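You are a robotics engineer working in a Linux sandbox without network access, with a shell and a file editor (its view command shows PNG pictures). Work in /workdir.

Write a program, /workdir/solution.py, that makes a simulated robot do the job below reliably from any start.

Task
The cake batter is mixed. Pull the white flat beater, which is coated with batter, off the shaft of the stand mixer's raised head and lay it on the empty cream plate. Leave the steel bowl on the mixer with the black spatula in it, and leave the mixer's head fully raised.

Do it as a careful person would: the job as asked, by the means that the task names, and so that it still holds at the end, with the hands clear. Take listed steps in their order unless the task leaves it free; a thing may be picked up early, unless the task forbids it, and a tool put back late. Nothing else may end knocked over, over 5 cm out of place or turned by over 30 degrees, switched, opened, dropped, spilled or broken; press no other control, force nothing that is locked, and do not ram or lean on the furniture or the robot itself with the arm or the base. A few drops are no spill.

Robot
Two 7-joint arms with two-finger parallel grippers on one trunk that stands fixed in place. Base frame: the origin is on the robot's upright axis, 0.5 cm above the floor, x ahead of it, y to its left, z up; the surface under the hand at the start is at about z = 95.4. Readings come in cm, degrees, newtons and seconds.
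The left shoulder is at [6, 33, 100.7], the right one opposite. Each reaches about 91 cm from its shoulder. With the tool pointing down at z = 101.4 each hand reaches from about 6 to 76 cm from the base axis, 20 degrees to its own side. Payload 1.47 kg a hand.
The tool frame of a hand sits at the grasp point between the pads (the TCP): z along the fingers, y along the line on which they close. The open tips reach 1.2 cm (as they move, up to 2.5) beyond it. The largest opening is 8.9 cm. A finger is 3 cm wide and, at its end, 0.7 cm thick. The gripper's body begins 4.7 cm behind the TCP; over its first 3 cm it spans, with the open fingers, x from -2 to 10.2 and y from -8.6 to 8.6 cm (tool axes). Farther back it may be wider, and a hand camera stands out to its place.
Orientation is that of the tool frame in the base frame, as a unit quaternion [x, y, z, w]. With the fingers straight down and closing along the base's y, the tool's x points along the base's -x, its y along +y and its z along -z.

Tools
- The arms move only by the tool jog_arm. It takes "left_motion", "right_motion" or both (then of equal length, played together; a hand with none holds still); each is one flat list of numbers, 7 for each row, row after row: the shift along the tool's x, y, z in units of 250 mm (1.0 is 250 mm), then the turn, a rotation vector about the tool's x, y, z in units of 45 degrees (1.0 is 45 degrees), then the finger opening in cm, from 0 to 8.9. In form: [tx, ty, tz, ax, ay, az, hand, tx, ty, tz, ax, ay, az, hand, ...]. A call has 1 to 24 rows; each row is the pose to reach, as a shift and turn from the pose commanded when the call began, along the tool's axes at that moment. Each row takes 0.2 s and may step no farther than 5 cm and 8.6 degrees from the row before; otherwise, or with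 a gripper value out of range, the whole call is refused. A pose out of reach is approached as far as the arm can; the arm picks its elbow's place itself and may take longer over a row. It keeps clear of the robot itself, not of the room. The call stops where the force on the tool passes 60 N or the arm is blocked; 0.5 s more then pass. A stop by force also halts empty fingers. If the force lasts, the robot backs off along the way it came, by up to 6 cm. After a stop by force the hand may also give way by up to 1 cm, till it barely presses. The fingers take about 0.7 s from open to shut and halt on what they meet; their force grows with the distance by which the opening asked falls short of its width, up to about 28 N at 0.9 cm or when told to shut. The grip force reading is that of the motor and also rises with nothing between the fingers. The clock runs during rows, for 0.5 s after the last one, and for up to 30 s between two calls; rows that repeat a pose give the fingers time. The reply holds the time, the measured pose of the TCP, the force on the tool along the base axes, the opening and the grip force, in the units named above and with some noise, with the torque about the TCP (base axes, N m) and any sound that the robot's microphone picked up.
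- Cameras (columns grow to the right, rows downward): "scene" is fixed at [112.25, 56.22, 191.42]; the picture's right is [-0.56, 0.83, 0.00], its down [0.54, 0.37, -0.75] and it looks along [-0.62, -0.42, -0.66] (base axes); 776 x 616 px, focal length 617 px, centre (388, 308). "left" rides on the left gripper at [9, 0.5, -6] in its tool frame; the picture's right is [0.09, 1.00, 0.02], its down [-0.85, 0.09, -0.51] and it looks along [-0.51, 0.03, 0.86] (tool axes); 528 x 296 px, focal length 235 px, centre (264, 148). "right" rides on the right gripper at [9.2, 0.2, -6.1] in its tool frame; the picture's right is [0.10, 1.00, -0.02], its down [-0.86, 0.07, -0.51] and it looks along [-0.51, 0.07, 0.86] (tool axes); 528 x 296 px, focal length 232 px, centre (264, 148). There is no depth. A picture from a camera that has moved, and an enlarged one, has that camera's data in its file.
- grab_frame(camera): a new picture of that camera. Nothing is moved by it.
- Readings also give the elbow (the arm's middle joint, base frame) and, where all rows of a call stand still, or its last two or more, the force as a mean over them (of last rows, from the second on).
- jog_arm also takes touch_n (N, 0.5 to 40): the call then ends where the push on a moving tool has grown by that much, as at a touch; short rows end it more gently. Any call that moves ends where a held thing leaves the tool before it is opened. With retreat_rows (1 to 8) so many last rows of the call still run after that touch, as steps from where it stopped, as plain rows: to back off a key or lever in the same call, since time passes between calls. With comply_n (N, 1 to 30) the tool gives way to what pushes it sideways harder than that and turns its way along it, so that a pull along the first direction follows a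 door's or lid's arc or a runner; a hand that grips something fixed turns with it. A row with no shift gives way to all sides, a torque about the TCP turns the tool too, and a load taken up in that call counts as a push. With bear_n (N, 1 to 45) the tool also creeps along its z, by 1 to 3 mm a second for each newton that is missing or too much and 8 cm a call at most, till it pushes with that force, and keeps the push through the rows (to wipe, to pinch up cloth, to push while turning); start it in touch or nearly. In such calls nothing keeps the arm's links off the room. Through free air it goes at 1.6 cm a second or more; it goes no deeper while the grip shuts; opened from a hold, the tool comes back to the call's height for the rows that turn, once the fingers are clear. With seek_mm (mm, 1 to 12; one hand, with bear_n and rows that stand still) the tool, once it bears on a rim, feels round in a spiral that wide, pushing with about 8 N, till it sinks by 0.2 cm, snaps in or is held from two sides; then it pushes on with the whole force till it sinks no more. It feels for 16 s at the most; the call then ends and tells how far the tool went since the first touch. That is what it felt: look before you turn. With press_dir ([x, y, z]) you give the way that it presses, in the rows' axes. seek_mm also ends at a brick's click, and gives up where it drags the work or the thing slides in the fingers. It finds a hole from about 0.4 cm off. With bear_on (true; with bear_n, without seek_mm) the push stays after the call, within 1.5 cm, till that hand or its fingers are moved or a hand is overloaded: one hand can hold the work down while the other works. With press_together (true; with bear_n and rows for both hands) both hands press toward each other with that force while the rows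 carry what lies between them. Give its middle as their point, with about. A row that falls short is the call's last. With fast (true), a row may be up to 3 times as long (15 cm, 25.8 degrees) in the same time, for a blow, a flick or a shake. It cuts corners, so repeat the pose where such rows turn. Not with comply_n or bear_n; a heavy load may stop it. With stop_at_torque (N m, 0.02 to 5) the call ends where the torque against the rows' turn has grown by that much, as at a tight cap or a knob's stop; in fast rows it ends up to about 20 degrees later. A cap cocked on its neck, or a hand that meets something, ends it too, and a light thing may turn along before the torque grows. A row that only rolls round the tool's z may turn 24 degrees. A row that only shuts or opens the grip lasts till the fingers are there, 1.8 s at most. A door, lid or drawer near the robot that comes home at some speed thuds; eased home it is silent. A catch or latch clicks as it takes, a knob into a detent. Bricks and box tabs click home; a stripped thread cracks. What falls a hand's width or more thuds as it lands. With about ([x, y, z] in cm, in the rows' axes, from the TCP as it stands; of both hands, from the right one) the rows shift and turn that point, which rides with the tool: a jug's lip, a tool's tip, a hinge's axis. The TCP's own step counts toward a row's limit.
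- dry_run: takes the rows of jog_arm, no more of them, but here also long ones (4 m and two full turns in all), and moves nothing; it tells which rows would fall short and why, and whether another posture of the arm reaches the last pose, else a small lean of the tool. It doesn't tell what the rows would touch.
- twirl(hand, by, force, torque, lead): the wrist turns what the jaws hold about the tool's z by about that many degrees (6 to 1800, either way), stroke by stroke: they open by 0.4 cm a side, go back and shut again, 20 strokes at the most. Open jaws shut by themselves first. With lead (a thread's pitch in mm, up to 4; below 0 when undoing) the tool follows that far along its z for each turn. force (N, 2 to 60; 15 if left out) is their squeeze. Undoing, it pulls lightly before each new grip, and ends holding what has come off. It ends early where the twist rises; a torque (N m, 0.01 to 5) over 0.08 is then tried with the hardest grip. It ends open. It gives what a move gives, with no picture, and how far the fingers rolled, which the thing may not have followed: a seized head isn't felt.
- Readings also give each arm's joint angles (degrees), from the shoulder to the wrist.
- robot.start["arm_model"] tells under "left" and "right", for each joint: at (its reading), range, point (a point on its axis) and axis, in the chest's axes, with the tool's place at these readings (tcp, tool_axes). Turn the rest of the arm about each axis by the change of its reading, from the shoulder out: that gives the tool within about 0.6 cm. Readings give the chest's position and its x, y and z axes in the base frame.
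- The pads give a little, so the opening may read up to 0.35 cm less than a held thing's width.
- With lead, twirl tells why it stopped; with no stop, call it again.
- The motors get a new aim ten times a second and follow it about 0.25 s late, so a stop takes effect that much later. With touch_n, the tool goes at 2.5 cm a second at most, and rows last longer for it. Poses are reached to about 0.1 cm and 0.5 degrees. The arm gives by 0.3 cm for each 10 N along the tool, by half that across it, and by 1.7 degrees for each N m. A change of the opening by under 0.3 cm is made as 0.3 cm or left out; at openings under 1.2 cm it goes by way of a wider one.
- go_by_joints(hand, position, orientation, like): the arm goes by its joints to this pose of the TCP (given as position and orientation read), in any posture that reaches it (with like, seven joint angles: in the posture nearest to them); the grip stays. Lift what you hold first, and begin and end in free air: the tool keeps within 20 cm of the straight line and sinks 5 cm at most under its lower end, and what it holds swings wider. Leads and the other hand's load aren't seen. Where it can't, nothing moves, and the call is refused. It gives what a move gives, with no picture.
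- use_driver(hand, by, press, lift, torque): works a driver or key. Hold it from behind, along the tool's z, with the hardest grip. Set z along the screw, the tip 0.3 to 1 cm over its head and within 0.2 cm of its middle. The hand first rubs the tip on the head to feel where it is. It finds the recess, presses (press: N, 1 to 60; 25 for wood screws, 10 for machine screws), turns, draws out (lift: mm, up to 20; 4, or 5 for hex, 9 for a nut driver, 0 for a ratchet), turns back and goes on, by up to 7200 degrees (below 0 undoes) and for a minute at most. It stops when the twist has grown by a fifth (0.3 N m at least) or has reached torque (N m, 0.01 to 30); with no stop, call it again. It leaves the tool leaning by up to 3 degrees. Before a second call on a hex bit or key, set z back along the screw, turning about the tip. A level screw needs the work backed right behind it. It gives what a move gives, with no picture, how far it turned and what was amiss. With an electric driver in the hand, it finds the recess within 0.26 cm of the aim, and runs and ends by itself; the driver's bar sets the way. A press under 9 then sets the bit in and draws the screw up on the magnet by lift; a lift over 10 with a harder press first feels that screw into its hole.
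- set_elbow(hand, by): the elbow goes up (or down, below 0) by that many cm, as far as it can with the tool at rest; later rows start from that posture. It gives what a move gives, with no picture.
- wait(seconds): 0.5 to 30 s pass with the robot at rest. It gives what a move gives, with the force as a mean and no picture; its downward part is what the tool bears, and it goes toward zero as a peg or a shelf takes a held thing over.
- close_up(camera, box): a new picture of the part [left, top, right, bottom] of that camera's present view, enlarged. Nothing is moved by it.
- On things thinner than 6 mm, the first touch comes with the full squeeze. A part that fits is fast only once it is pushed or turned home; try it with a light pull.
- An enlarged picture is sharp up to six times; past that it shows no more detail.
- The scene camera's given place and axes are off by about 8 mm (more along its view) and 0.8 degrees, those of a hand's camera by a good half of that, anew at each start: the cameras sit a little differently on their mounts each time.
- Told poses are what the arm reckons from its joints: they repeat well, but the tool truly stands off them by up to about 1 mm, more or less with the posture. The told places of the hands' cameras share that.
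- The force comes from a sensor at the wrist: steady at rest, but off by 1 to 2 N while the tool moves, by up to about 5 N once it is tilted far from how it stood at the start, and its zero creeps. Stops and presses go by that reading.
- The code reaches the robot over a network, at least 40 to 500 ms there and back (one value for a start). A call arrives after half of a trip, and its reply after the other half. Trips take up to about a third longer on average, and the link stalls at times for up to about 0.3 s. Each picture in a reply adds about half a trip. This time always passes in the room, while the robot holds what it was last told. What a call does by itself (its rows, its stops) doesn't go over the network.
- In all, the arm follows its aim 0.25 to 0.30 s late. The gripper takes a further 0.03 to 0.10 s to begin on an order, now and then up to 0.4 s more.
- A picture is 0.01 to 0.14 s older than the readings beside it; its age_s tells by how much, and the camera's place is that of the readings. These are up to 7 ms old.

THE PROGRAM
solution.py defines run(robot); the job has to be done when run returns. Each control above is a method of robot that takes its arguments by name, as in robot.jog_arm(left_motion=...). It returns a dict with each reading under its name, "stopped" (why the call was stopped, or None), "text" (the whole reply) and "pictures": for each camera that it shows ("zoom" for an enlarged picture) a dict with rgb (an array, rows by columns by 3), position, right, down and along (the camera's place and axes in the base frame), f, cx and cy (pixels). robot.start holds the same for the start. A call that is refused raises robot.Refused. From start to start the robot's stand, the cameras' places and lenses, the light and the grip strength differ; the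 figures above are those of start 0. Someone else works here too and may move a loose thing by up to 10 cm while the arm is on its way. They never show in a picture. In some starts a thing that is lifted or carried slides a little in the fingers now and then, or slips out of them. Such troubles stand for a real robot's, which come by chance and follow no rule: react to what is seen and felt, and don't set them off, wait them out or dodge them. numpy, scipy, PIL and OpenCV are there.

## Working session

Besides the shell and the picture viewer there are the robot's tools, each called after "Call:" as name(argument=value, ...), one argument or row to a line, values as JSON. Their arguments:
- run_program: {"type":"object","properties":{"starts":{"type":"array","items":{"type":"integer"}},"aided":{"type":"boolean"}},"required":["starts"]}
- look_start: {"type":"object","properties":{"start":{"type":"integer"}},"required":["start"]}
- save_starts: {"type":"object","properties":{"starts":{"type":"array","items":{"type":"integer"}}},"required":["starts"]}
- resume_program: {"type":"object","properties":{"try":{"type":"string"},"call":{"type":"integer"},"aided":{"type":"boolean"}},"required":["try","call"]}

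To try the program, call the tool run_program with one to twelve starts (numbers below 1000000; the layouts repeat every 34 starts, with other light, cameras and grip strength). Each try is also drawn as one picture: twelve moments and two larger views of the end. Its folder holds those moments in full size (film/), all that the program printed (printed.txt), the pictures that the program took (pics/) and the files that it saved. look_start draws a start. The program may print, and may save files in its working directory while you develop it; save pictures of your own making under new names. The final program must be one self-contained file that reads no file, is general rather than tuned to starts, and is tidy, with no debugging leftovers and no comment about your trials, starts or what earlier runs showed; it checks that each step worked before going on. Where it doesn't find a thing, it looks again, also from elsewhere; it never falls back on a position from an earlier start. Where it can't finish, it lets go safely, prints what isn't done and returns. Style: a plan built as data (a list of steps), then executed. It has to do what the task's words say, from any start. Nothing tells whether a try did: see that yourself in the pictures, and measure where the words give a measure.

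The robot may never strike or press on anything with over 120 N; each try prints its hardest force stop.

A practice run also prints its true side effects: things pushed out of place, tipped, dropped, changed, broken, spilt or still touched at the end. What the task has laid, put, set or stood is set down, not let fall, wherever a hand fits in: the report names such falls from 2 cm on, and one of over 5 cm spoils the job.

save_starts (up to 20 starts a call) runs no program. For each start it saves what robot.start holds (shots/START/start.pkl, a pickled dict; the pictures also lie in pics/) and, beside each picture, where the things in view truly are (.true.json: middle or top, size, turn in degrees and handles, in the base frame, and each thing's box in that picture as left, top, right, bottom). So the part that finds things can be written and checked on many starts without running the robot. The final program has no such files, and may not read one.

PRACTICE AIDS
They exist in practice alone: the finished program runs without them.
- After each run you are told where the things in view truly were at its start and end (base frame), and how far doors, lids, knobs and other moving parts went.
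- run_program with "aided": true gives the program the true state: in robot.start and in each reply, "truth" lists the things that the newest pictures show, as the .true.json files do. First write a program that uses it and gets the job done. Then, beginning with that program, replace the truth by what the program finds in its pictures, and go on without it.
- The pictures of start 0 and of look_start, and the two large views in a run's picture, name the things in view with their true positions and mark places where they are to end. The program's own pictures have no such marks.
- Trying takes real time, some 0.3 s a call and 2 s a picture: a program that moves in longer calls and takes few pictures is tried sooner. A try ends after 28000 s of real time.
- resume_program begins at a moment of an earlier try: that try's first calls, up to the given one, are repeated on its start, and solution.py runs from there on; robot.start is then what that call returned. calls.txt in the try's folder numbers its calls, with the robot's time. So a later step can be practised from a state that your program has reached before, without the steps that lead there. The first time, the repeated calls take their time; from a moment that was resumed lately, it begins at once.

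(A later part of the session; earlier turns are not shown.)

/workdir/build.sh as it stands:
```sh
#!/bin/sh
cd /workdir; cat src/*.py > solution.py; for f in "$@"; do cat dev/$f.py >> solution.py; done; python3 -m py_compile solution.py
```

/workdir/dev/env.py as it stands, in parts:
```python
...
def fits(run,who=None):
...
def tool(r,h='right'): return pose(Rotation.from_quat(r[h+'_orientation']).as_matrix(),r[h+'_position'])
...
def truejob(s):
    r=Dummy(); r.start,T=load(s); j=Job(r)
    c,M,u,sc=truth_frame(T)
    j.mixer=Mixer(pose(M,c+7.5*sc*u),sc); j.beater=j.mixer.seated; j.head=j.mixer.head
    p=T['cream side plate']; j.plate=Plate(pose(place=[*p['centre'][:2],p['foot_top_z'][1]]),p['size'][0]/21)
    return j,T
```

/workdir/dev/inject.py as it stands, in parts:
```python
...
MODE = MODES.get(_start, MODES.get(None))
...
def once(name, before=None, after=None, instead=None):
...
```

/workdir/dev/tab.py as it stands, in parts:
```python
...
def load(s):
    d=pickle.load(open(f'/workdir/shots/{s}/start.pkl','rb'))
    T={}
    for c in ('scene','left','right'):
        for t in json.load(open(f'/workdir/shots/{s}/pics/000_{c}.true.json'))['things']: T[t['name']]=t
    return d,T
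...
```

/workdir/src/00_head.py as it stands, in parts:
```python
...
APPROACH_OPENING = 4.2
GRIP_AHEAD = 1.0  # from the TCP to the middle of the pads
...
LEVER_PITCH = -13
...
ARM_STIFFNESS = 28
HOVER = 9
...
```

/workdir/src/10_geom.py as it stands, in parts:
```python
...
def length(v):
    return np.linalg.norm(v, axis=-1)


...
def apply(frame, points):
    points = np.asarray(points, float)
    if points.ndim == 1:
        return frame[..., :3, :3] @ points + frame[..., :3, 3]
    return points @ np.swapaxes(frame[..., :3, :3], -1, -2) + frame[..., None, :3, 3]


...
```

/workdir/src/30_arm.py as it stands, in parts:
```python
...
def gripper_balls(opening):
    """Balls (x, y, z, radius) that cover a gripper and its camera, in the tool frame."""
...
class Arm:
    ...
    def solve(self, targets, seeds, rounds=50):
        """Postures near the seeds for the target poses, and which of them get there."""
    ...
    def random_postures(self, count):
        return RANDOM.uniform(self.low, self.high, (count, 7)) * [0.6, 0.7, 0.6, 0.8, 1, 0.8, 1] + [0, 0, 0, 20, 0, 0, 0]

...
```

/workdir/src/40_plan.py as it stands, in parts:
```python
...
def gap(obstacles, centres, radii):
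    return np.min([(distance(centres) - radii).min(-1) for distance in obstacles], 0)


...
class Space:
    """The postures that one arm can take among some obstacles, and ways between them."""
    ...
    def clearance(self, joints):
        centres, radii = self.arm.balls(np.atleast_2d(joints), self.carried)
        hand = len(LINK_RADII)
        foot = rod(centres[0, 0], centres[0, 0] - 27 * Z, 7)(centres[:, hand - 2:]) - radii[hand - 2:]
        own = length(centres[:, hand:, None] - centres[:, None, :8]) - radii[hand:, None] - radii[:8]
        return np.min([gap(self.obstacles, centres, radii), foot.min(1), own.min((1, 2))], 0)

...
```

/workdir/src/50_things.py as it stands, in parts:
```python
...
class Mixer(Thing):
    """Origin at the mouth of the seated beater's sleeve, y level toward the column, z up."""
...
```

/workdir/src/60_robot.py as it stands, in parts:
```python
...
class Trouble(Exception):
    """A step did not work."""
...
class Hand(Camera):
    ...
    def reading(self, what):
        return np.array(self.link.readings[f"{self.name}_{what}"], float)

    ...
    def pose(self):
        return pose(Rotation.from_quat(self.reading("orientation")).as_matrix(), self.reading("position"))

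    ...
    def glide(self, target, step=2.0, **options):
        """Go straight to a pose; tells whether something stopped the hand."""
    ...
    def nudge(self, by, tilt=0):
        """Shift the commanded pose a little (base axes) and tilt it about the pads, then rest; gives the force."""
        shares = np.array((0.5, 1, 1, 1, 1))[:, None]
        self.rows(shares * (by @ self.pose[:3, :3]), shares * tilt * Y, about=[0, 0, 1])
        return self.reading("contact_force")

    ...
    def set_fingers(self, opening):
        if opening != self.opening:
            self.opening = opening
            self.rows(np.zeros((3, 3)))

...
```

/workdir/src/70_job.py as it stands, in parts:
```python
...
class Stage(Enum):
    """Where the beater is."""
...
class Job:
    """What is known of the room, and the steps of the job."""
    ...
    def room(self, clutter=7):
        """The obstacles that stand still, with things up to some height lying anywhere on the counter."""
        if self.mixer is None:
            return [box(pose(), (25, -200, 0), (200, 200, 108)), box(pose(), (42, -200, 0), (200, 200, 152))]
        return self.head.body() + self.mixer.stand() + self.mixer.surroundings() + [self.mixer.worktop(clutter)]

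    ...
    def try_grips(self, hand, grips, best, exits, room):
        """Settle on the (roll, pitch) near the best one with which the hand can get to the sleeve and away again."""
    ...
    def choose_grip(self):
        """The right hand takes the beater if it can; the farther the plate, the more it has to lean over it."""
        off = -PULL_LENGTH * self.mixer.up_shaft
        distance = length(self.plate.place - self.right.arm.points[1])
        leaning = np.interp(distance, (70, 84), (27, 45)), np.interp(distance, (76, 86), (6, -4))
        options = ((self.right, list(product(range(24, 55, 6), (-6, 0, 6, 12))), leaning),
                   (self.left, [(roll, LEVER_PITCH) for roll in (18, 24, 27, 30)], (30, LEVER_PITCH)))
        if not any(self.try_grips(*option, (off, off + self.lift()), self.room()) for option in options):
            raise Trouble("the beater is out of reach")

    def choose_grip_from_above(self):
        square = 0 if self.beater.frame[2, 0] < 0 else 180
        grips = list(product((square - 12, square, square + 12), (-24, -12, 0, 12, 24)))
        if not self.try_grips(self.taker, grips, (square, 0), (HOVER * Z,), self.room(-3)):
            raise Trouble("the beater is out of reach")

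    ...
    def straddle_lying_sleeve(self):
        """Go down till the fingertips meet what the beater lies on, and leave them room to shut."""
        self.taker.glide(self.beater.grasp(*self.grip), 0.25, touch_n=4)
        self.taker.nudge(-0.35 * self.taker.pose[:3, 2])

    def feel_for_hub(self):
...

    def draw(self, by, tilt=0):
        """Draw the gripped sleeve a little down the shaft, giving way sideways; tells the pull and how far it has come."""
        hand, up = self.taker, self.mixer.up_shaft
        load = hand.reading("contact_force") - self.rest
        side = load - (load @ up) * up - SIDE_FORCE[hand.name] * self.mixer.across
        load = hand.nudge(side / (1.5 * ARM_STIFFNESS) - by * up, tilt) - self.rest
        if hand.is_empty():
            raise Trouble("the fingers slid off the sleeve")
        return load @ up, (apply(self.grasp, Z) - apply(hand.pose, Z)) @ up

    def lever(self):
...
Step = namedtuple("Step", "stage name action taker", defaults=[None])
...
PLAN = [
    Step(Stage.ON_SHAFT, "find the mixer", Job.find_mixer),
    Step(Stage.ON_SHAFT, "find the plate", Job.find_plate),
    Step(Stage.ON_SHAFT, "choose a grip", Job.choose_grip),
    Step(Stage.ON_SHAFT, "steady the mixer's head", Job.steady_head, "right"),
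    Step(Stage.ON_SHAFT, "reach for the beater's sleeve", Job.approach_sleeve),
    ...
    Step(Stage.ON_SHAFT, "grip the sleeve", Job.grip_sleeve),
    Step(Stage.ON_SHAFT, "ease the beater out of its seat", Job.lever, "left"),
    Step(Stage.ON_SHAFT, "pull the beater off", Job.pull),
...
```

```bash
cd /workdir && python3 - <<'E'
def sub(p,a,b,cnt=1):
    s=open(p).read(); assert s.count(a)>=1,(p,a); open(p,'w').write(s.replace(a,b))
sub('src/70_job.py','''        square = 0 if self.beater.frame[2, 0] < 0 else 180
        grips = list(product((square - 12, square, square + 12), (-24, -12, 0, 12, 24)))
        if not self.try_grips(self.taker, grips, (square, 0), (HOVER * Z,), self.room(-3)):
''','''        x, y, z = -self.beater.frame[2, :3]
        plumb = np.degrees((np.arctan2(-z, x), np.arcsin(y)))
        grips = plumb + list(product((-8, 0, 8), (-24, -12, 0, 12, 24)))
        if not self.try_grips(self.taker, grips, plumb, (HOVER * Z,), self.room(-3)):
''')
sub('src/70_job.py','''        """Go down till the fingertips meet what the beater lies on, and leave them room to shut."""
        self.taker.glide(self.beater.grasp(*self.grip), 0.25, touch_n=4)
        self.taker.nudge(-0.35 * self.taker.pose[:3, 2])
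''','''        """Go down till the fingertips meet what the beater lies on."""
        grasp = self.beater.grasp(*self.grip)
        self.taker.set_fingers(3.2)
        self.taker.glide(grasp, 0.25, touch_n=4)
        if length(self.taker.pose[:3, 3] - grasp[:3, 3]) > 1.5:
            raise Trouble("the fingers did not get round the sleeve")
''')
E
cat >> dev/inject.py <<'E'
if MODE == 'sunk':
    once("steady the mixer's head", instead=lambda j: None)
    def f(job):
        for _ in range(30):
            if job.draw(0.2)[1] > 2.5: break
        raise Trouble('injected')
    once("pull the beater off", instead=f)
if MODE == 'giveup':
    def f(job): raise Trouble('injected')
    k = [s.name for s in PLAN].index('see how the beater is held'); PLAN[k] = PLAN[k]._replace(action=f)
E
cat > dev/modes.py <<'E'

MODES = {None: 'drop', 310: 'rim', 319: 'rim', 323: 'rim', 317: 'sunk', 342: 'sunk', 325: 'giveup'}
E
sed -i "s/^    once(\"steady the mixer's head\", instead=lambda j: None)$/&; once('ease the beater out of its seat', instead=lambda j: None)/" dev/inject.py
./build.sh wrap modes inject
```

```text
(no output)
```

Call:
run_program(
  starts=[323,308,317,342,325],
  aided=true,
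)

```text
start 323: the program ran to its end; ended at 239 s after 160 calls; force stops 0; side effects: none; picture: runs/044_start323/film.png
truly, at the start (base frame, cm): flat beater middle [51.9, 14.0, 113.3], turned 55.0 degrees; cream side plate middle [61.5, -17.2, 88.3], turned -141.0 degrees; mixer gear hub middle [51.1, 21.1, 119.7], turned to -0.0 degrees (shut 0.0, open 360.0); beater shaft middle [51.2, 20.2, 117.4], turned to -0.0 degrees (shut 0.0, open 360.0); mixer head middle [50.0, 30.8, 116.3], turned to 57.0 degrees (shut 0.0, open 57.0); mixer speed dial middle [56.6, 32.3, 117.9], turned to 0.0 degrees (shut 0.0, open 180.0); rubber spatula middle [50.1, 6.8, 102.0], turned -104.0 degrees; steel mixing bowl middle [52.1, 12.8, 97.6], turned 89.0 degrees; stand mixer middle [50.9, 21.6, 97.3], turned 97.0 degrees
truly, at the end (base frame, cm): flat beater middle [61.6, -16.9, 88.6], turned -120.0 degrees; cream side plate middle [61.5, -17.2, 88.3], turned -140.0 degrees; mixer gear hub middle [51.1, 21.1, 119.7], turned to 1.9 degrees (shut 0.0, open 360.0); beater shaft middle [51.1, 20.2, 117.4], turned to 4.5 degrees (shut 0.0, open 360.0); mixer head middle [50.0, 30.9, 116.3], turned to 57.0 degrees (shut 0.0, open 57.0); mixer speed dial middle [56.6, 32.3, 117.9], turned to 0.0 degrees (shut 0.0, open 180.0); plastic chopping board middle [52.2, -23.9, 86.9], turned 90.0 degrees; rubber spatula middle [50.1, 6.8, 102.0], turned -104.0 degrees; wire whisk middle [47.2, -40.9, 89.0], turned 90.0 degrees
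truly, parts that move: mixer gear hub turns from 0 (shut) to 360 (open) degrees: -0 at the start, -0.2 to 1.9 on the way, 1.9 at the end; beater shaft turns from 0 (shut) to 360 (open) degrees: -0 at the start, -0.4 to 4.5 on the way, 4.5 at the end; mixer head turns from 0 (shut) to 57 (open) degrees: 57 at the start, 57 to 57 on the way, 57 at the end; mixer speed dial turns from 0 (shut) to 180 (open) degrees: 0 at the start, 0 to 0 on the way, 0 at the end
could not carry the beater to the plate: the beater slipped out of the fingers
could not see it lie on the plate: the beater is not well on the plate
done: the beater lies on the plate

start 308: the program ran to its end; ended at 211 s after 173 calls; force stops 0; side effects: none; picture: runs/044_start308/film.png
truly, at the start (base frame, cm): flat beater middle [76.1, 27.4, 126.0], turned 50.0 degrees; cream side plate middle [80.6, -9.0, 98.3], turned 51.0 degrees; vanilla bottle cap middle [54.9, -62.6, 114.7], turned 176.0 degrees; vanilla bottle middle [54.9, -62.6, 105.6], turned 176.0 degrees; wire whisk middle [69.9, -31.2, 99.0], turned 69.0 degrees
truly, at the end (base frame, cm): flat beater middle [79.1, -9.0, 99.0], turned -80.0 degrees; cream side plate middle [80.5, -8.7, 98.3], turned 48.0 degrees; rubber spatula middle [73.4, 19.6, 113.5], turned -109.0 degrees; plastic chopping board middle [72.7, -14.5, 96.7], turned 85.0 degrees; vanilla bottle cap middle [54.9, -62.6, 114.7], turned 176.0 degrees; steel mixing bowl middle [76.1, 26.0, 108.6], turned 84.0 degrees; beater shaft middle [75.9, 34.3, 130.5], turned to 3.4 degrees (shut 0.0, open 360.0); wire whisk middle [69.9, -31.2, 99.0], turned 69.0 degrees; mixer gear hub middle [75.9, 35.3, 133.0], turned to 1.4 degrees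 (shut 0.0, open 360.0); vanilla bottle middle [54.9, -62.6, 105.6], turned 176.0 degrees
truly, parts that move: mixer gear hub turns from 0 (shut) to 360 (open) degrees: 0 at the start, 0 to 1.4 on the way, 1.4 at the end; mixer head turns from 0 (shut) to 57 (open) degrees: 57 at the start, 56.7 to 57 on the way, 57 at the end; beater shaft turns from 0 (shut) to 360 (open) degrees: 0 at the start, -0.1 to 3.4 on the way, 3.4 at the end; mixer speed dial turns from 0 (shut) to 180 (open) degrees: 0 at the start, 0 to 0 on the way, 0 at the end
could not carry the beater to the plate: the beater slipped out of the fingers
could not see it lie on the plate: the beater is not well on the plate
done: the beater lies on the plate

start 317: the program ran to its end; ended at 275 s after 207 calls; force stops 0; side effects: none; picture: runs/044_start317/film.png
truly, at the start (base frame, cm): flat beater middle [57.0, 9.2, 113.9], turned 50.0 degrees; cream side plate middle [60.9, -23.5, 89.1], turned 66.0 degrees; glass jar lid middle [58.6, 54.5, 122.3], turned 84.0 degrees; ring biscuit middle [50.6, 51.3, 104.4], turned 12.0 degrees; ring biscuit middle [50.0, 55.9, 103.8], turned -9.0 degrees; ring biscuit middle [53.1, 48.2, 103.8], turned 49.0 degrees; ring biscuit middle [52.1, 52.5, 102.5], turned 72.0 degrees; ring biscuit middle [52.7, 58.4, 104.2], turned 88.0 degrees; ring biscuit middle [50.2, 51.8, 100.8], turned -145.0 degrees; ring biscuit middle [51.4, 60.4, 103.6], turned -130.0 degrees; ring biscuit middle [52.3, 56.8, 103.0], turned 135.0 degrees; ring biscuit middle [55.0, 52.5, 104.2], turned 80.0 degrees; ring biscuit middle [56.7, 53.2, 105.3], turned 106.0 degrees; ring biscuit middle [52.7, 54.5, 101.3], turned 50.0 degrees; ring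 biscuit middle [50.7, 57.5, 100.0], turned 168.0 degrees; ring biscuit middle [55.2, 48.4, 102.6], turned 114.0 degrees
truly, at the end (base frame, cm): flat beater middle [61.3, -23.6, 89.4], turned -15.0 degrees; cream side plate middle [60.9, -23.5, 89.1], turned 66.0 degrees; mixer gear hub middle [56.7, 16.3, 120.2], turned to 2.2 degrees (shut 0.0, open 360.0); beater shaft middle [56.7, 15.4, 117.9], turned to 5.3 degrees (shut 0.0, open 360.0); plastic chopping board middle [54.5, -28.4, 87.6], turned 85.0 degrees; mixer head middle [56.4, 26.0, 116.9], turned to 57.0 degrees (shut 0.0, open 57.0); wire whisk middle [52.1, -43.6, 89.8], turned 69.0 degrees; mixer speed dial middle [63.0, 27.0, 118.5], turned to 0.0 degrees (shut 0.0, open 180.0); rubber spatula middle [54.7, 2.2, 102.6], turned -108.0 degrees; steel mixing bowl middle [57.1, 8.0, 98.3], turned 84.0 degrees
truly, parts that move: mixer gear hub turns from 0 (shut) to 360 (open) degrees: -0 at the start, -0.1 to 2.2 on the way, 2.2 at the end; beater shaft turns from 0 (shut) to 360 (open) degrees: -0 at the start, -0.2 to 5.3 on the way, 5.3 at the end; mixer head turns from 0 (shut) to 57 (open) degrees: 57 at the start, 46.1 to 57 on the way, 57 at the end; mixer speed dial turns from 0 (shut) to 180 (open) degrees: -0 at the start, -0 to -0 on the way, 0 at the end
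could not pull the beater off: injected
done: the beater lies on the plate

start 342: the program ran to its end; ended at 325 s after 219 calls; force stops 0; side effects: mixer shaft was changed; picture: runs/044_start342/film.png
truly, at the start (base frame, cm): flat beater middle [76.1, 27.4, 126.0], turned 50.0 degrees; cream side plate middle [80.6, -9.0, 98.3], turned 51.0 degrees; vanilla bottle cap middle [54.9, -62.6, 114.7], turned 176.0 degrees; vanilla bottle middle [54.9, -62.6, 105.6], turned 176.0 degrees; wire whisk middle [66.1, -33.9, 98.8], turned 114.0 degrees
truly, at the end (base frame, cm): flat beater middle [78.7, -9.2, 99.1], turned -88.0 degrees; cream side plate middle [80.6, -9.0, 98.3], turned 51.0 degrees; rubber spatula middle [73.4, 19.6, 113.4], turned -109.0 degrees; vanilla bottle cap middle [54.9, -62.6, 114.7], turned 176.0 degrees; plastic chopping board middle [72.7, -14.5, 96.7], turned 85.0 degrees; steel mixing bowl middle [76.1, 26.0, 108.6], turned 84.0 degrees; beater shaft middle [75.8, 34.3, 130.5], turned to 11.7 degrees (shut 0.0, open 360.0); mixer gear hub middle [75.9, 35.3, 133.0], turned to 4.9 degrees (shut 0.0, open 360.0); vanilla bottle middle [54.9, -62.6, 105.6], turned 176.0 degrees; wire whisk middle [66.1, -33.9, 98.8], turned 114.0 degrees
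truly, parts that move: mixer gear hub turns from 0 (shut) to 360 (open) degrees: 0 at the start, 0 to 4.9 on the way, 4.9 at the end; beater shaft turns from 0 (shut) to 360 (open) degrees: 0 at the start, 0 to 11.7 on the way, 11.7 at the end; mixer head turns from 0 (shut) to 57 (open) degrees: 57 at the start, 47.1 to 57 on the way, 57 at the end
could not pull the beater off: injected
done: the beater lies on the plate

start 325: the program ran to its end; ended at 128 s after 81 calls; force stops 0; side effects: none; picture: runs/044_start325/film.png
truly, at the start (base frame, cm): flat beater middle [53.9, 7.6, 113.3], turned 53.0 degrees; cream side plate middle [62.6, -23.7, 88.6], turned 120.0 degrees; glass jar lid middle [53.3, 52.8, 121.0], turned 87.0 degrees; ring biscuit middle [45.6, 49.2, 103.5], turned 14.0 degrees; ring biscuit middle [44.8, 53.7, 102.9], turned -6.0 degrees; ring biscuit middle [47.3, 56.2, 103.3], turned 91.0 degrees; ring biscuit middle [46.0, 58.1, 102.8], turned -127.0 degrees; ring biscuit middle [48.2, 46.3, 102.9], turned 52.0 degrees; ring biscuit middle [47.0, 54.7, 102.2], turned 138.0 degrees; ring biscuit middle [47.0, 50.4, 101.6], turned 75.0 degrees; ring biscuit middle [45.2, 49.7, 100.0], turned -142.0 degrees; ring biscuit middle [49.9, 50.6, 103.3], turned 83.0 degrees; ring biscuit middle [51.5, 51.4, 104.4], turned 109.0 degrees; ring biscuit middle [45.4, 55.2, 99.3], turned 170.0 degrees; ring biscuit middle [52.8, 47.1, 104.5], turned 83.0 degrees; ring biscuit middle [50.3, 46.7, 101.7], turned 117.0 degrees
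truly, at the end (base frame, cm): flat beater middle [62.9, -23.7, 88.9], turned -12.0 degrees; cream side plate middle [62.5, -23.8, 88.6], turned 118.0 degrees; plastic chopping board middle [53.3, -29.8, 87.1], turned 88.0 degrees; mixer gear hub middle [53.3, 14.7, 119.6], turned to 1.5 degrees (shut 0.0, open 360.0); beater shaft middle [53.3, 13.8, 117.3], turned to 3.7 degrees (shut 0.0, open 360.0); mixer head middle [52.4, 24.3, 116.3], turned to 57.0 degrees (shut 0.0, open 57.0); wire whisk middle [49.7, -46.9, 89.0], turned 86.0 degrees; rubber spatula middle [52.0, 0.6, 102.1], turned -105.0 degrees; mixer speed dial middle [59.0, 25.6, 117.9], turned to 0.0 degrees (shut 0.0, open 180.0); steel mixing bowl middle [54.0, 6.4, 97.8], turned 87.0 degrees; small prep bowl middle [68.8, -65.8, 90.9], turned 72.0 degrees; glass mixing bowl middle [68.7, -66.2, 91.4], turned 72.0 degrees; deep prep bowl middle [68.8, -65.7, 90.4], turned 72.0 degrees
truly, parts that move: mixer head turns from 0 (shut) to 57 (open) degrees: 57 at the start, 57 to 57 on the way, 57 at the end; mixer gear hub turns from 0 (shut) to 360 (open) degrees: -0 at the start, -0.1 to 1.5 on the way, 1.5 at the end; beater shaft turns from 0 (shut) to 360 (open) degrees: -0 at the start, -0.2 to 3.7 on the way, 3.7 at the end; mixer speed dial turns from 0 (shut) to 180 (open) degrees: 0 at the start, 0 to 0 on the way, 0 at the end
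could not see how the beater is held: injected
could not see how the beater is held: injected
could not see how the beater is held: injected
could not see how the beater is held: injected
could not see how the beater is held: injected
could not see how the beater is held: injected
could not see how the beater is held: injected
could not see how the beater is held: injected
not done: the beater is out of the hand, but was not seen on the plate
```

```bash
cd /workdir
cat > dev/lone.py <<'E'
exec(open('/workdir/dev/env.py').read())
for d in sys.argv[1:]:
    C=pickle.load(open(f'/workdir/runs/{d}/calls.pkl','rb'))
    f=[x for x in fits(d,'find_mixer')][-1]; m=Mixer(*f['result'][:2]); R=m.head.frame[:3,:3]
    k=max(i for i,c in enumerate(C) if c[0]=='grip the sleeve')
    G=tool(C[k][3],'left'); rest=np.array([c for c in C[:k] if c[1]=='wait'][-1][3]['left_contact_force'])
    print('==',d)
    for c in C[k-3:]:
        if not any(w in c[0] for w in ('grip the sl','ease','pull','feel')): break
        r=c[3]; P=tool(r,'left'); T={t['name']:t for t in r.get('truth') or []}
        dd=(apply(P,1.5*Z)-apply(G,1.5*Z))@R; rot=Rotation.from_matrix(P[:3,:3]@G[:3,:3].T).as_rotvec(degrees=True)@R
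        print(c[0][:4],'d %5.2f %5.2f %5.2f'%tuple(dd),'rot %4.1f %4.1f %4.1f'%tuple(rot),'F %3.0f %3.0f %3.0f'%tuple((r['left_contact_force']-rest)@R),'M %.1f'%length(r['left_moment']),'sh',T.get('beater shaft',{}).get('now'),'POP' if 'pop' in r['text'] else '')
E
python3 dev/lone.py 044_start342 044_start308 036_start172 040_start240
```

```text
== 044_start342
feel d  0.08 -0.20 -0.49 rot -0.1  0.3 -0.1 F   1  -0   1 M 0.0 sh 3.6 
feel d  0.03  0.16 -0.44 rot -0.1  0.5 -0.0 F   1  -1   1 M 0.0 sh 3.6 
feel d  0.01  0.01 -0.46 rot -0.1  0.5 -0.0 F   0   0   0 M 0.0 sh 3.6 
grip d  0.00  0.00  0.00 rot  0.0  0.0  0.0 F   2   1   5 M 0.1 sh 5.9 
ease d -0.00 -0.00  0.00 rot -0.1  0.1 -0.6 F  -3   5   4 M 0.2 sh 5.8 
ease d -0.02 -0.04  0.01 rot -0.2  0.2 -1.4 F  -0   6   3 M 0.2 sh 5.8 
ease d -0.04 -0.05  0.01 rot -0.3  0.5 -2.2 F  -1   6   3 M 0.2 sh 5.7 
ease d -0.05 -0.07  0.02 rot -0.6  0.3 -2.9 F  -1   6   2 M 0.2 sh 5.7 
ease d -0.06 -0.08  0.01 rot -0.5  0.2 -3.4 F  -1   6   1 M 0.2 sh 5.6 
ease d -0.08 -0.11  0.02 rot -0.6  0.2 -4.4 F  -1   8   2 M 0.2 sh 5.7 
ease d -0.10 -0.13  0.04 rot -0.8  0.4 -5.5 F  -1   8   1 M 0.2 sh 5.3 
ease d -0.12 -0.13  0.04 rot -0.9  0.4 -6.4 F  -2   8   1 M 0.2 sh 5.2 
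ease d -0.13 -0.13  0.04 rot -1.0  0.6 -7.2 F  -2   7   0 M 0.2 sh 4.6 
ease d -0.16 -0.15  0.05 rot -1.2  0.5 -8.2 F  -1   7   1 M 0.2 sh 4.6 
ease d -0.17 -0.15  0.06 rot -1.3  0.6 -8.7 F   1   8   1 M 0.3 sh 4.5 
ease d -0.20 -0.17  0.07 rot -1.4  0.5 -10.0 F  -1   7  -0 M 0.2 sh 4.3 
ease d -0.22 -0.16  0.07 rot -1.6  0.6 -10.9 F   0   7   0 M 0.2 sh 4.2 
ease d -0.23 -0.17  0.07 rot -1.8  0.4 -11.7 F   1   7   0 M 0.2 sh 4.1 
ease d -0.23 -0.18  0.08 rot -1.7  0.6 -12.6 F  -4   7  -1 M 0.3 sh 3.3 
ease d -0.24 -0.18  0.08 rot -2.1  0.3 -13.2 F   1   8   1 M 0.4 sh 3.5 
ease d -0.24 -0.19  0.07 rot -2.0  0.3 -14.1 F   1   8   1 M 0.4 sh 3.2 
ease d -0.25 -0.18  0.08 rot -2.1  0.4 -14.8 F   1   7   0 M 0.3 sh 2.8 
ease d -0.25 -0.19  0.09 rot -2.2  0.5 -15.6 F  -1   8   1 M 0.3 sh 2.5 
ease d -0.26 -0.18  0.09 rot -2.5  0.5 -16.5 F  -1   8  -1 M 0.4 sh 2.1 
ease d -0.28 -0.18  0.10 rot -2.5  0.6 -17.4 F   1   7   1 M 0.5 sh 2.1 
ease d -0.29 -0.18  0.11 rot -2.7  0.5 -18.1 F  -1   8  -0 M 0.5 sh 2.2 
ease d -0.29 -0.18  0.11 rot -2.6  0.4 -19.2 F   0   6   0 M 0.5 sh 2.1 
ease d -0.30 -0.23  0.12 rot -3.2 -0.0 -19.1 F  -0   7   3 M 0.7 sh 2.3 
ease d -0.40 -0.41  0.12 rot -3.6  0.1 -20.2 F  -7   6  -5 M 0.4 sh 6.1 
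ease d -0.57 -1.00  0.14 rot -3.7 -0.2 -21.7 F  -6   1  -3 M 1.0 sh 10.8 POP
ease d -0.65 -1.44  0.03 rot -3.2  0.2 -21.9 F   0  -1  -2 M 0.1 sh 11.7 
pull d -0.63 -1.65 -0.02 rot -3.2  0.2 -21.9 F   0  -1  -2 M 0.1 sh 11.7 
pull d -0.69 -1.76 -0.02 rot -3.2  0.2 -21.9 F   0  -1  -2 M 0.1 sh 11.7 
pull d -0.67 -4.66 -0.11 rot -3.2  0.2 -21.9 F   0  -1  -2 M 0.1 sh 11.7 
== 044_start308
feel d  0.06 -1.36 -0.04 rot -0.1  0.1  0.0 F   0   0   0 M 0.1 sh 0.0 
feel d -0.01  0.22 -0.03 rot -0.1  0.1  0.0 F   1  -1   0 M 0.1 sh 0.0 
feel d  0.01  0.02 -0.07 rot -0.1  0.1  0.0 F   0  -0   0 M 0.1 sh 0.0 
grip d  0.00  0.00  0.00 rot  0.0  0.0  0.0 F   0  -0   2 M 0.2 sh 0.0 
ease d  0.01  0.02  0.02 rot  0.1  0.3 -0.4 F   2   3   3 M 0.2 sh 0.0 
ease d  0.00  0.01  0.03 rot  0.3  0.4 -1.0 F  -0   5   1 M 0.2 sh 0.0 
ease d  0.01 -0.02  0.03 rot  0.3  0.3 -1.8 F   2   6   2 M 0.3 sh 0.1 
ease d  0.01 -0.04  0.04 rot  0.3  0.2 -2.5 F  -1   7   1 M 0.3 sh 0.1 
ease d  0.02 -0.06  0.03 rot  0.6  0.3 -3.5 F  -1   7   1 M 0.3 sh 0.1 
ease d  0.01 -0.08  0.04 rot  0.5  0.5 -4.4 F   0   7   1 M 0.3 sh 0.0 
ease d  0.01 -0.09  0.05 rot  0.6  0.3 -5.2 F  -0   7   0 M 0.3 sh 0.0 
ease d  0.04 -0.11  0.05 rot  0.5  0.6 -6.2 F   0   7   1 M 0.3 sh -0.1 
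ease d  0.04 -0.14  0.04 rot  0.7  0.6 -6.8 F  -0   6   0 M 0.5 sh 0.0 
ease d  0.05 -0.19  0.04 rot  0.9  0.5 -7.6 F  -1   8  -0 M 0.3 sh 0.1 
ease d  0.05 -0.27  0.08 rot  0.9  0.5 -8.5 F  -1   5  -1 M 0.8 sh 0.4 
ease d  0.05 -0.32  0.08 rot  0.8  0.6 -9.0 F   1   8   1 M 0.5 sh 0.7 
ease d  0.04 -0.41  0.06 rot  1.0  0.4 -10.3 F  -2   6  -1 M 0.7 sh 0.9 
ease d  0.03 -0.51  0.05 rot  0.7  0.4 -11.5 F   1   7   1 M 0.4 sh 1.2 
ease d  0.03 -0.55  0.05 rot  0.9  0.4 -12.0 F  -0   7   0 M 0.4 sh 1.7 
ease d  0.02 -0.63  0.05 rot  1.2  0.2 -13.1 F   2   7   1 M 0.4 sh 2.3 
ease d  0.02 -0.64  0.07 rot  1.0  0.3 -14.1 F  -8   4  -3 M 0.7 sh 2.9 
ease d -0.31 -1.64  0.09 rot  0.6  0.1 -16.1 F   0  -0   0 M 0.2 sh 3.4 POP
pull d -0.21 -1.70  0.12 rot  0.9  0.3 -16.1 F  -0  -0   0 M 0.2 sh 3.4 
pull d -0.21 -4.61  0.22 rot  0.9  0.3 -16.1 F  -0  -0   0 M 0.2 sh 3.4 
== 036_start172
feel d  0.09 -1.19 -0.10 rot -0.0  0.2  0.1 F  -0  -0   0 M 0.0 sh 0.0 
feel d  0.11  0.14 -0.06 rot -0.0  0.2  0.1 F  -0  -1  -0 M 0.0 sh 0.0 
feel d  0.04  0.01 -0.10 rot -0.2  0.2  0.0 F  -0  -0  -0 M 0.0 sh 0.0 
grip d  0.00  0.00  0.00 rot  0.0  0.0  0.0 F  -0  -0   3 M 0.1 sh 0.0 
ease d  0.01 -0.00 -0.00 rot -0.0  0.5 -0.3 F  -1   2   2 M 0.1 sh -0.1 
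ease d -0.00 -0.01 -0.01 rot  0.1  0.6 -0.8 F   1   5   2 M 0.1 sh 0.2 
ease d -0.01 -0.04 -0.01 rot  0.0  0.5 -1.6 F   3   6   2 M 0.2 sh 0.9 
ease d -0.00 -0.05 -0.01 rot  0.1  0.6 -2.3 F  -0   6   1 M 0.3 sh 0.9 
ease d -0.01 -0.07 -0.01 rot  0.2  0.5 -3.0 F   2   7   2 M 0.4 sh 1.2 
ease d -0.02 -0.08 -0.01 rot  0.5  0.9 -3.9 F  -1   6   1 M 0.5 sh 1.0 
ease d -0.02 -0.09 -0.01 rot  0.4  0.5 -4.2 F   0   7   1 M 0.6 sh 1.5 
ease d -0.02 -0.12 -0.01 rot  0.6  0.7 -5.0 F   0   6   1 M 0.8 sh 2.2 
ease d -0.03 -0.14 -0.01 rot  0.8  0.6 -5.3 F   1   7   1 M 1.0 sh 2.9 
ease d  0.00 -0.22 -0.01 rot  0.8  0.5 -6.6 F  -1   6   0 M 1.0 sh 4.0 
ease d -0.00 -0.24 -0.00 rot  1.0  0.5 -7.0 F   1   6   1 M 1.2 sh 4.8 
ease d -0.01 -0.26  0.00 rot  1.3  0.5 -7.4 F  -1   6   0 M 1.4 sh 5.4 
ease d -0.02 -0.37  0.02 rot  1.0  0.8 -8.9 F   0   7   0 M 1.0 sh 7.5 
ease d -0.03 -0.38  0.02 rot  1.5  0.6 -9.2 F   2   6   1 M 1.4 sh 8.0 
ease d -0.12 -1.00  0.01 rot  0.8  0.8 -12.8 F  -4   4  -1 M 0.1 sh 9.3 
ease d -0.14 -1.77  0.22 rot  0.8  0.4 -12.0 F  -0  -0  -0 M 0.1 sh 9.3 POP
pull d -0.18 -1.83  0.24 rot  0.8  0.4 -12.0 F  -0  -0  -0 M 0.1 sh 9.3 
pull d -0.19 -4.66  0.26 rot  0.8  0.4 -12.0 F  -0  -0  -0 M 0.1 sh 9.3 
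== 040_start240
feel d  0.07 -1.27 -0.01 rot -0.1 -0.1 -0.0 F   0   0  -0 M 0.1 sh 0.0 
feel d  0.01  0.15 -0.01 rot  0.0  0.0  0.0 F   0  -1   0 M 0.1 sh 0.0 
feel d  0.01 -0.01 -0.04 rot  0.0  0.0  0.0 F   0  -0  -0 M 0.0 sh 0.0 
grip d  0.00  0.00  0.00 rot  0.0  0.0  0.0 F  -0   0   1 M 0.1 sh -0.1 
ease d  0.01 -0.01 -0.00 rot  0.3  0.1 -0.4 F  -2   4   1 M 0.1 sh -0.1 
ease d  0.00 -0.02 -0.01 rot  0.2  0.0 -1.0 F  -1   6   2 M 0.1 sh -0.1 
ease d  0.01 -0.04 -0.01 rot  0.6  0.0 -1.8 F   1   6   2 M 0.2 sh -0.0 
ease d  0.00 -0.07 -0.01 rot  0.6  0.0 -2.5 F  -1   7   0 M 0.2 sh -0.0 
ease d  0.01 -0.09 -0.01 rot  0.7 -0.2 -3.5 F  -2   7   1 M 0.3 sh -0.0 
ease d  0.01 -0.11 -0.01 rot  0.7  0.2 -4.5 F  -1   7   1 M 0.3 sh -0.4 
ease d  0.02 -0.12 -0.02 rot  1.1 -0.0 -4.8 F  -2   7   0 M 0.4 sh -0.4 
ease d  0.01 -0.15 -0.02 rot  1.2  0.3 -5.6 F  -1   7  -0 M 0.6 sh -0.2 
ease d  0.01 -0.18 -0.02 rot  1.5  0.1 -6.2 F  -1   7  -0 M 0.6 sh 0.1 
ease d  0.01 -0.20 -0.02 rot  1.6 -0.0 -6.6 F  -0   6   1 M 1.1 sh 0.3 
ease d -0.03 -0.28 -0.01 rot  1.9  0.0 -7.6 F  -4   6   0 M 1.0 sh 1.4 
ease d -0.05 -0.31 -0.01 rot  2.0 -0.0 -8.3 F  -2   6   1 M 1.1 sh 2.0 
ease d -0.05 -0.34 -0.01 rot  2.3 -0.0 -8.8 F  -3   6  -0 M 1.2 sh 2.7 
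ease d -0.09 -0.43 -0.03 rot  2.1  0.2 -10.2 F  -1   6  -0 M 0.9 sh 3.2 
ease d -0.09 -0.45 -0.02 rot  2.4  0.1 -10.7 F  -4   6  -1 M 1.2 sh 3.8 
ease d -0.09 -0.55 -0.02 rot  2.3  0.3 -11.9 F   1   7  -0 M 1.0 sh 4.5 
ease d -0.09 -0.57 -0.02 rot  2.6  0.1 -12.4 F  -3   7  -0 M 1.2 sh 5.0 
ease d -0.10 -0.66 -0.03 rot  2.8 -0.2 -13.8 F  -4   6  -0 M 1.0 sh 5.5 
ease d -0.18 -0.74 -0.03 rot  2.8 -0.0 -14.6 F  -1   7   0 M 1.1 sh 6.1 
ease d -0.17 -0.76 -0.04 rot  2.3  0.1 -14.5 F  -0   8   1 M 0.4 sh 6.1 
ease d -0.14 -0.77 -0.05 rot  2.1  0.2 -13.0 F  -0   8  -0 M 0.1 sh 6.0 
ease d -0.13 -0.78 -0.04 rot  1.9  0.3 -11.6 F  -1   8   0 M 0.2 sh 6.0 
ease d -0.13 -0.80 -0.03 rot  1.6  0.1 -10.5 F   0   7   1 M 0.2 sh 6.0 
ease d -0.12 -0.80 -0.02 rot  1.6  0.2 -11.0 F  -4   6  -0 M 0.2 sh 5.8 
ease d -0.13 -0.81 -0.03 rot  2.0  0.2 -11.7 F  -1   7   0 M 0.2 sh 5.6 
ease d -0.14 -0.82 -0.03 rot  1.9  0.0 -12.5 F  -1   7   0 M 0.3 sh 5.6 
ease d -0.12 -0.83 -0.03 rot  2.2  0.0 -13.5 F  -4   7  -0 M 0.2 sh 5.2 
ease d -0.13 -0.84 -0.04 rot  2.1  0.1 -14.4 F  -1   8   1 M 0.2 sh 5.0 
ease d -0.18 -0.93 -0.03 rot  2.1  0.6 -15.0 F  -1   8  -1 M 0.3 sh 7.6 
ease d -0.15 -0.96 -0.02 rot  2.1  0.1 -14.2 F  -2   6  -1 M 0.1 sh 8.0 
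ease d -0.14 -0.97 -0.02 rot  1.7 -0.1 -12.8 F  -1   7  -0 M 0.2 sh 8.0 
ease d -0.14 -1.01 -0.04 rot  1.7  0.3 -11.4 F  -1   7   1 M 0.2 sh 7.9 
ease d -0.11 -1.30 -0.03 rot  1.7  0.3 -10.2 F  -3   5   0 M 0.1 sh 7.9 
ease d -0.11 -1.36 -0.03 rot  1.3  0.3 -8.9 F  -1   5  -0 M 0.2 sh 7.9 
ease d -0.02 -2.04  0.08 rot  1.1  0.2 -7.4 F   0   0   0 M 0.2 sh 7.9 POP
pull d  0.06 -2.13  0.13 rot  1.1  0.2 -7.4 F   0   0   0 M 0.2 sh 7.9 
pull d  0.09 -4.57  0.18 rot  1.1  0.2 -7.4 F   0   0   0 M 0.2 sh 7.9 
```

```bash
cd /workdir && for d in runs/03[2-9]* runs/04*; do s=${d##*start}; [ $((s%34)) = 2 ] && echo $d $(grep -A1 "STEP choose a grip t" $d/dev_log.txt | grep -o "(.*)" ) $(grep -o "SHAFT [-0-9.]*" $d/dev_log.txt | tail -1); done
cat > dev/t.py <<'E'
exec(open('/workdir/dev/env.py').read())
j,T=truejob(2)
h=j.left; sp=Space(h.arm,gripper_balls(APPROACH_OPENING),j.room())
for roll in (18,24,27,30,33,36,39,42):
    g=j.beater.grasp(roll,LEVER_PITCH); b=gripper_balls(APPROACH_OPENING)
    q,ok=h.arm.solve(g,h.arm.random_postures(100)); q=q[ok]
    print(roll,'gap %.2f'%gap(j.room(),apply(g,b[:,:3]),b[:,3]),len(q),(sp.clearance(q).max().round(2),q[:,3].max().round()) if len(q) else '')
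E
python3 dev/t.py
```

```text
runs/032_start2
runs/033_start2 (24, -13) SHAFT 8.0
runs/033_start36 (36, -13) SHAFT 0.0
runs/033_start70 (24, -13) SHAFT 7.4
runs/034_start104 SHAFT 0.0
runs/034_start138 SHAFT 0.0
runs/034_start172 SHAFT 0.0
runs/034_start2
runs/034_start36 (24, -15) SHAFT -21.6
runs/034_start70 SHAFT 0.0
runs/035_start104 (36, -13) SHAFT 4.7
runs/035_start2 (42, -13) SHAFT 8.7
runs/035_start36 (42, -13) SHAFT 4.0
runs/036_start138 (24, -13) SHAFT -47.6
runs/036_start172 (24, -13) SHAFT 9.3
runs/036_start2 (30, -13) SHAFT 3.6
runs/036_start36 (30, -13) SHAFT 0.3
runs/040_start240 (18, -13) SHAFT 7.9
runs/041_start274 (30, -13)
runs/044_start308 (24, -13) SHAFT 3.4
runs/044_start342 (27, -13) (30, -13) SHAFT 11.7
18 gap 0.99 93 (np.float64(0.99), np.float64(104.0))
24 gap 0.99 86 (np.float64(1.0), np.float64(103.0))
27 gap 0.99 82 (np.float64(0.99), np.float64(102.0))
30 gap 0.99 84 (np.float64(0.99), np.float64(101.0))
33 gap 0.99 71 (np.float64(0.99), np.float64(100.0))
36 gap 0.99 59 (np.float64(0.99), np.float64(98.0))
39 gap 0.95 72 (np.float64(0.96), np.float64(96.0))
42 gap 0.90 41 (np.float64(0.9), np.float64(94.0))grep: runs/032_start2/dev_log.txt: No such file or directory
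grep: runs/032_start2/dev_log.txt: No such file or directory
```

```bash
cd /workdir && python3 - <<'E'
def sub(p,a,b,cnt=1):
    s=open(p).read(); assert s.count(a)>=1,(p,a); open(p,'w').write(s.replace(a,b))
sub('src/70_job.py','for roll in (18, 24, 27, 30)]','for roll in (18, 29, 31, 42)]')
sub('src/70_job.py','''    def draw(self, by, tilt=0):''','''    def drawn(self):
        """How the pads have moved since they closed on the sleeve."""
        return apply(self.taker.pose, GRIP_AHEAD * Z) - apply(self.grasp, GRIP_AHEAD * Z)

    def draw(self, by, tilt=0):''')
sub('src/70_job.py','''        return load @ up, (apply(self.grasp, Z) - apply(hand.pose, Z)) @ up
''','''        return load @ up, -self.drawn() @ up

    def offset_hub(self):
        """Levering drags the hub round a little, so turn it as far the other way first."""
        for _ in range(10):
            load = self.taker.nudge(0.07 * self.mixer.across) - self.rest
            if self.drawn() @ self.mixer.across > 0.035 or length(load) > 10:
                return
''')
sub('src/70_job.py','''                load = hand.reading("contact_force") - self.rest
                hand.nudge(apply(self.grasp, Z) - apply(hand.pose, Z) + load / ARM_STIFFNESS)
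''','''                hand.nudge((hand.reading("contact_force") - self.rest) / ARM_STIFFNESS - self.drawn())
''')
sub('src/70_job.py','''    Step(Stage.ON_SHAFT, "ease the''','''    Step(Stage.ON_SHAFT, "ease the hub round", Job.offset_hub, "left"),
    Step(Stage.ON_SHAFT, "ease the''')
E
./build.sh wrap
```

```text
(no output)
```

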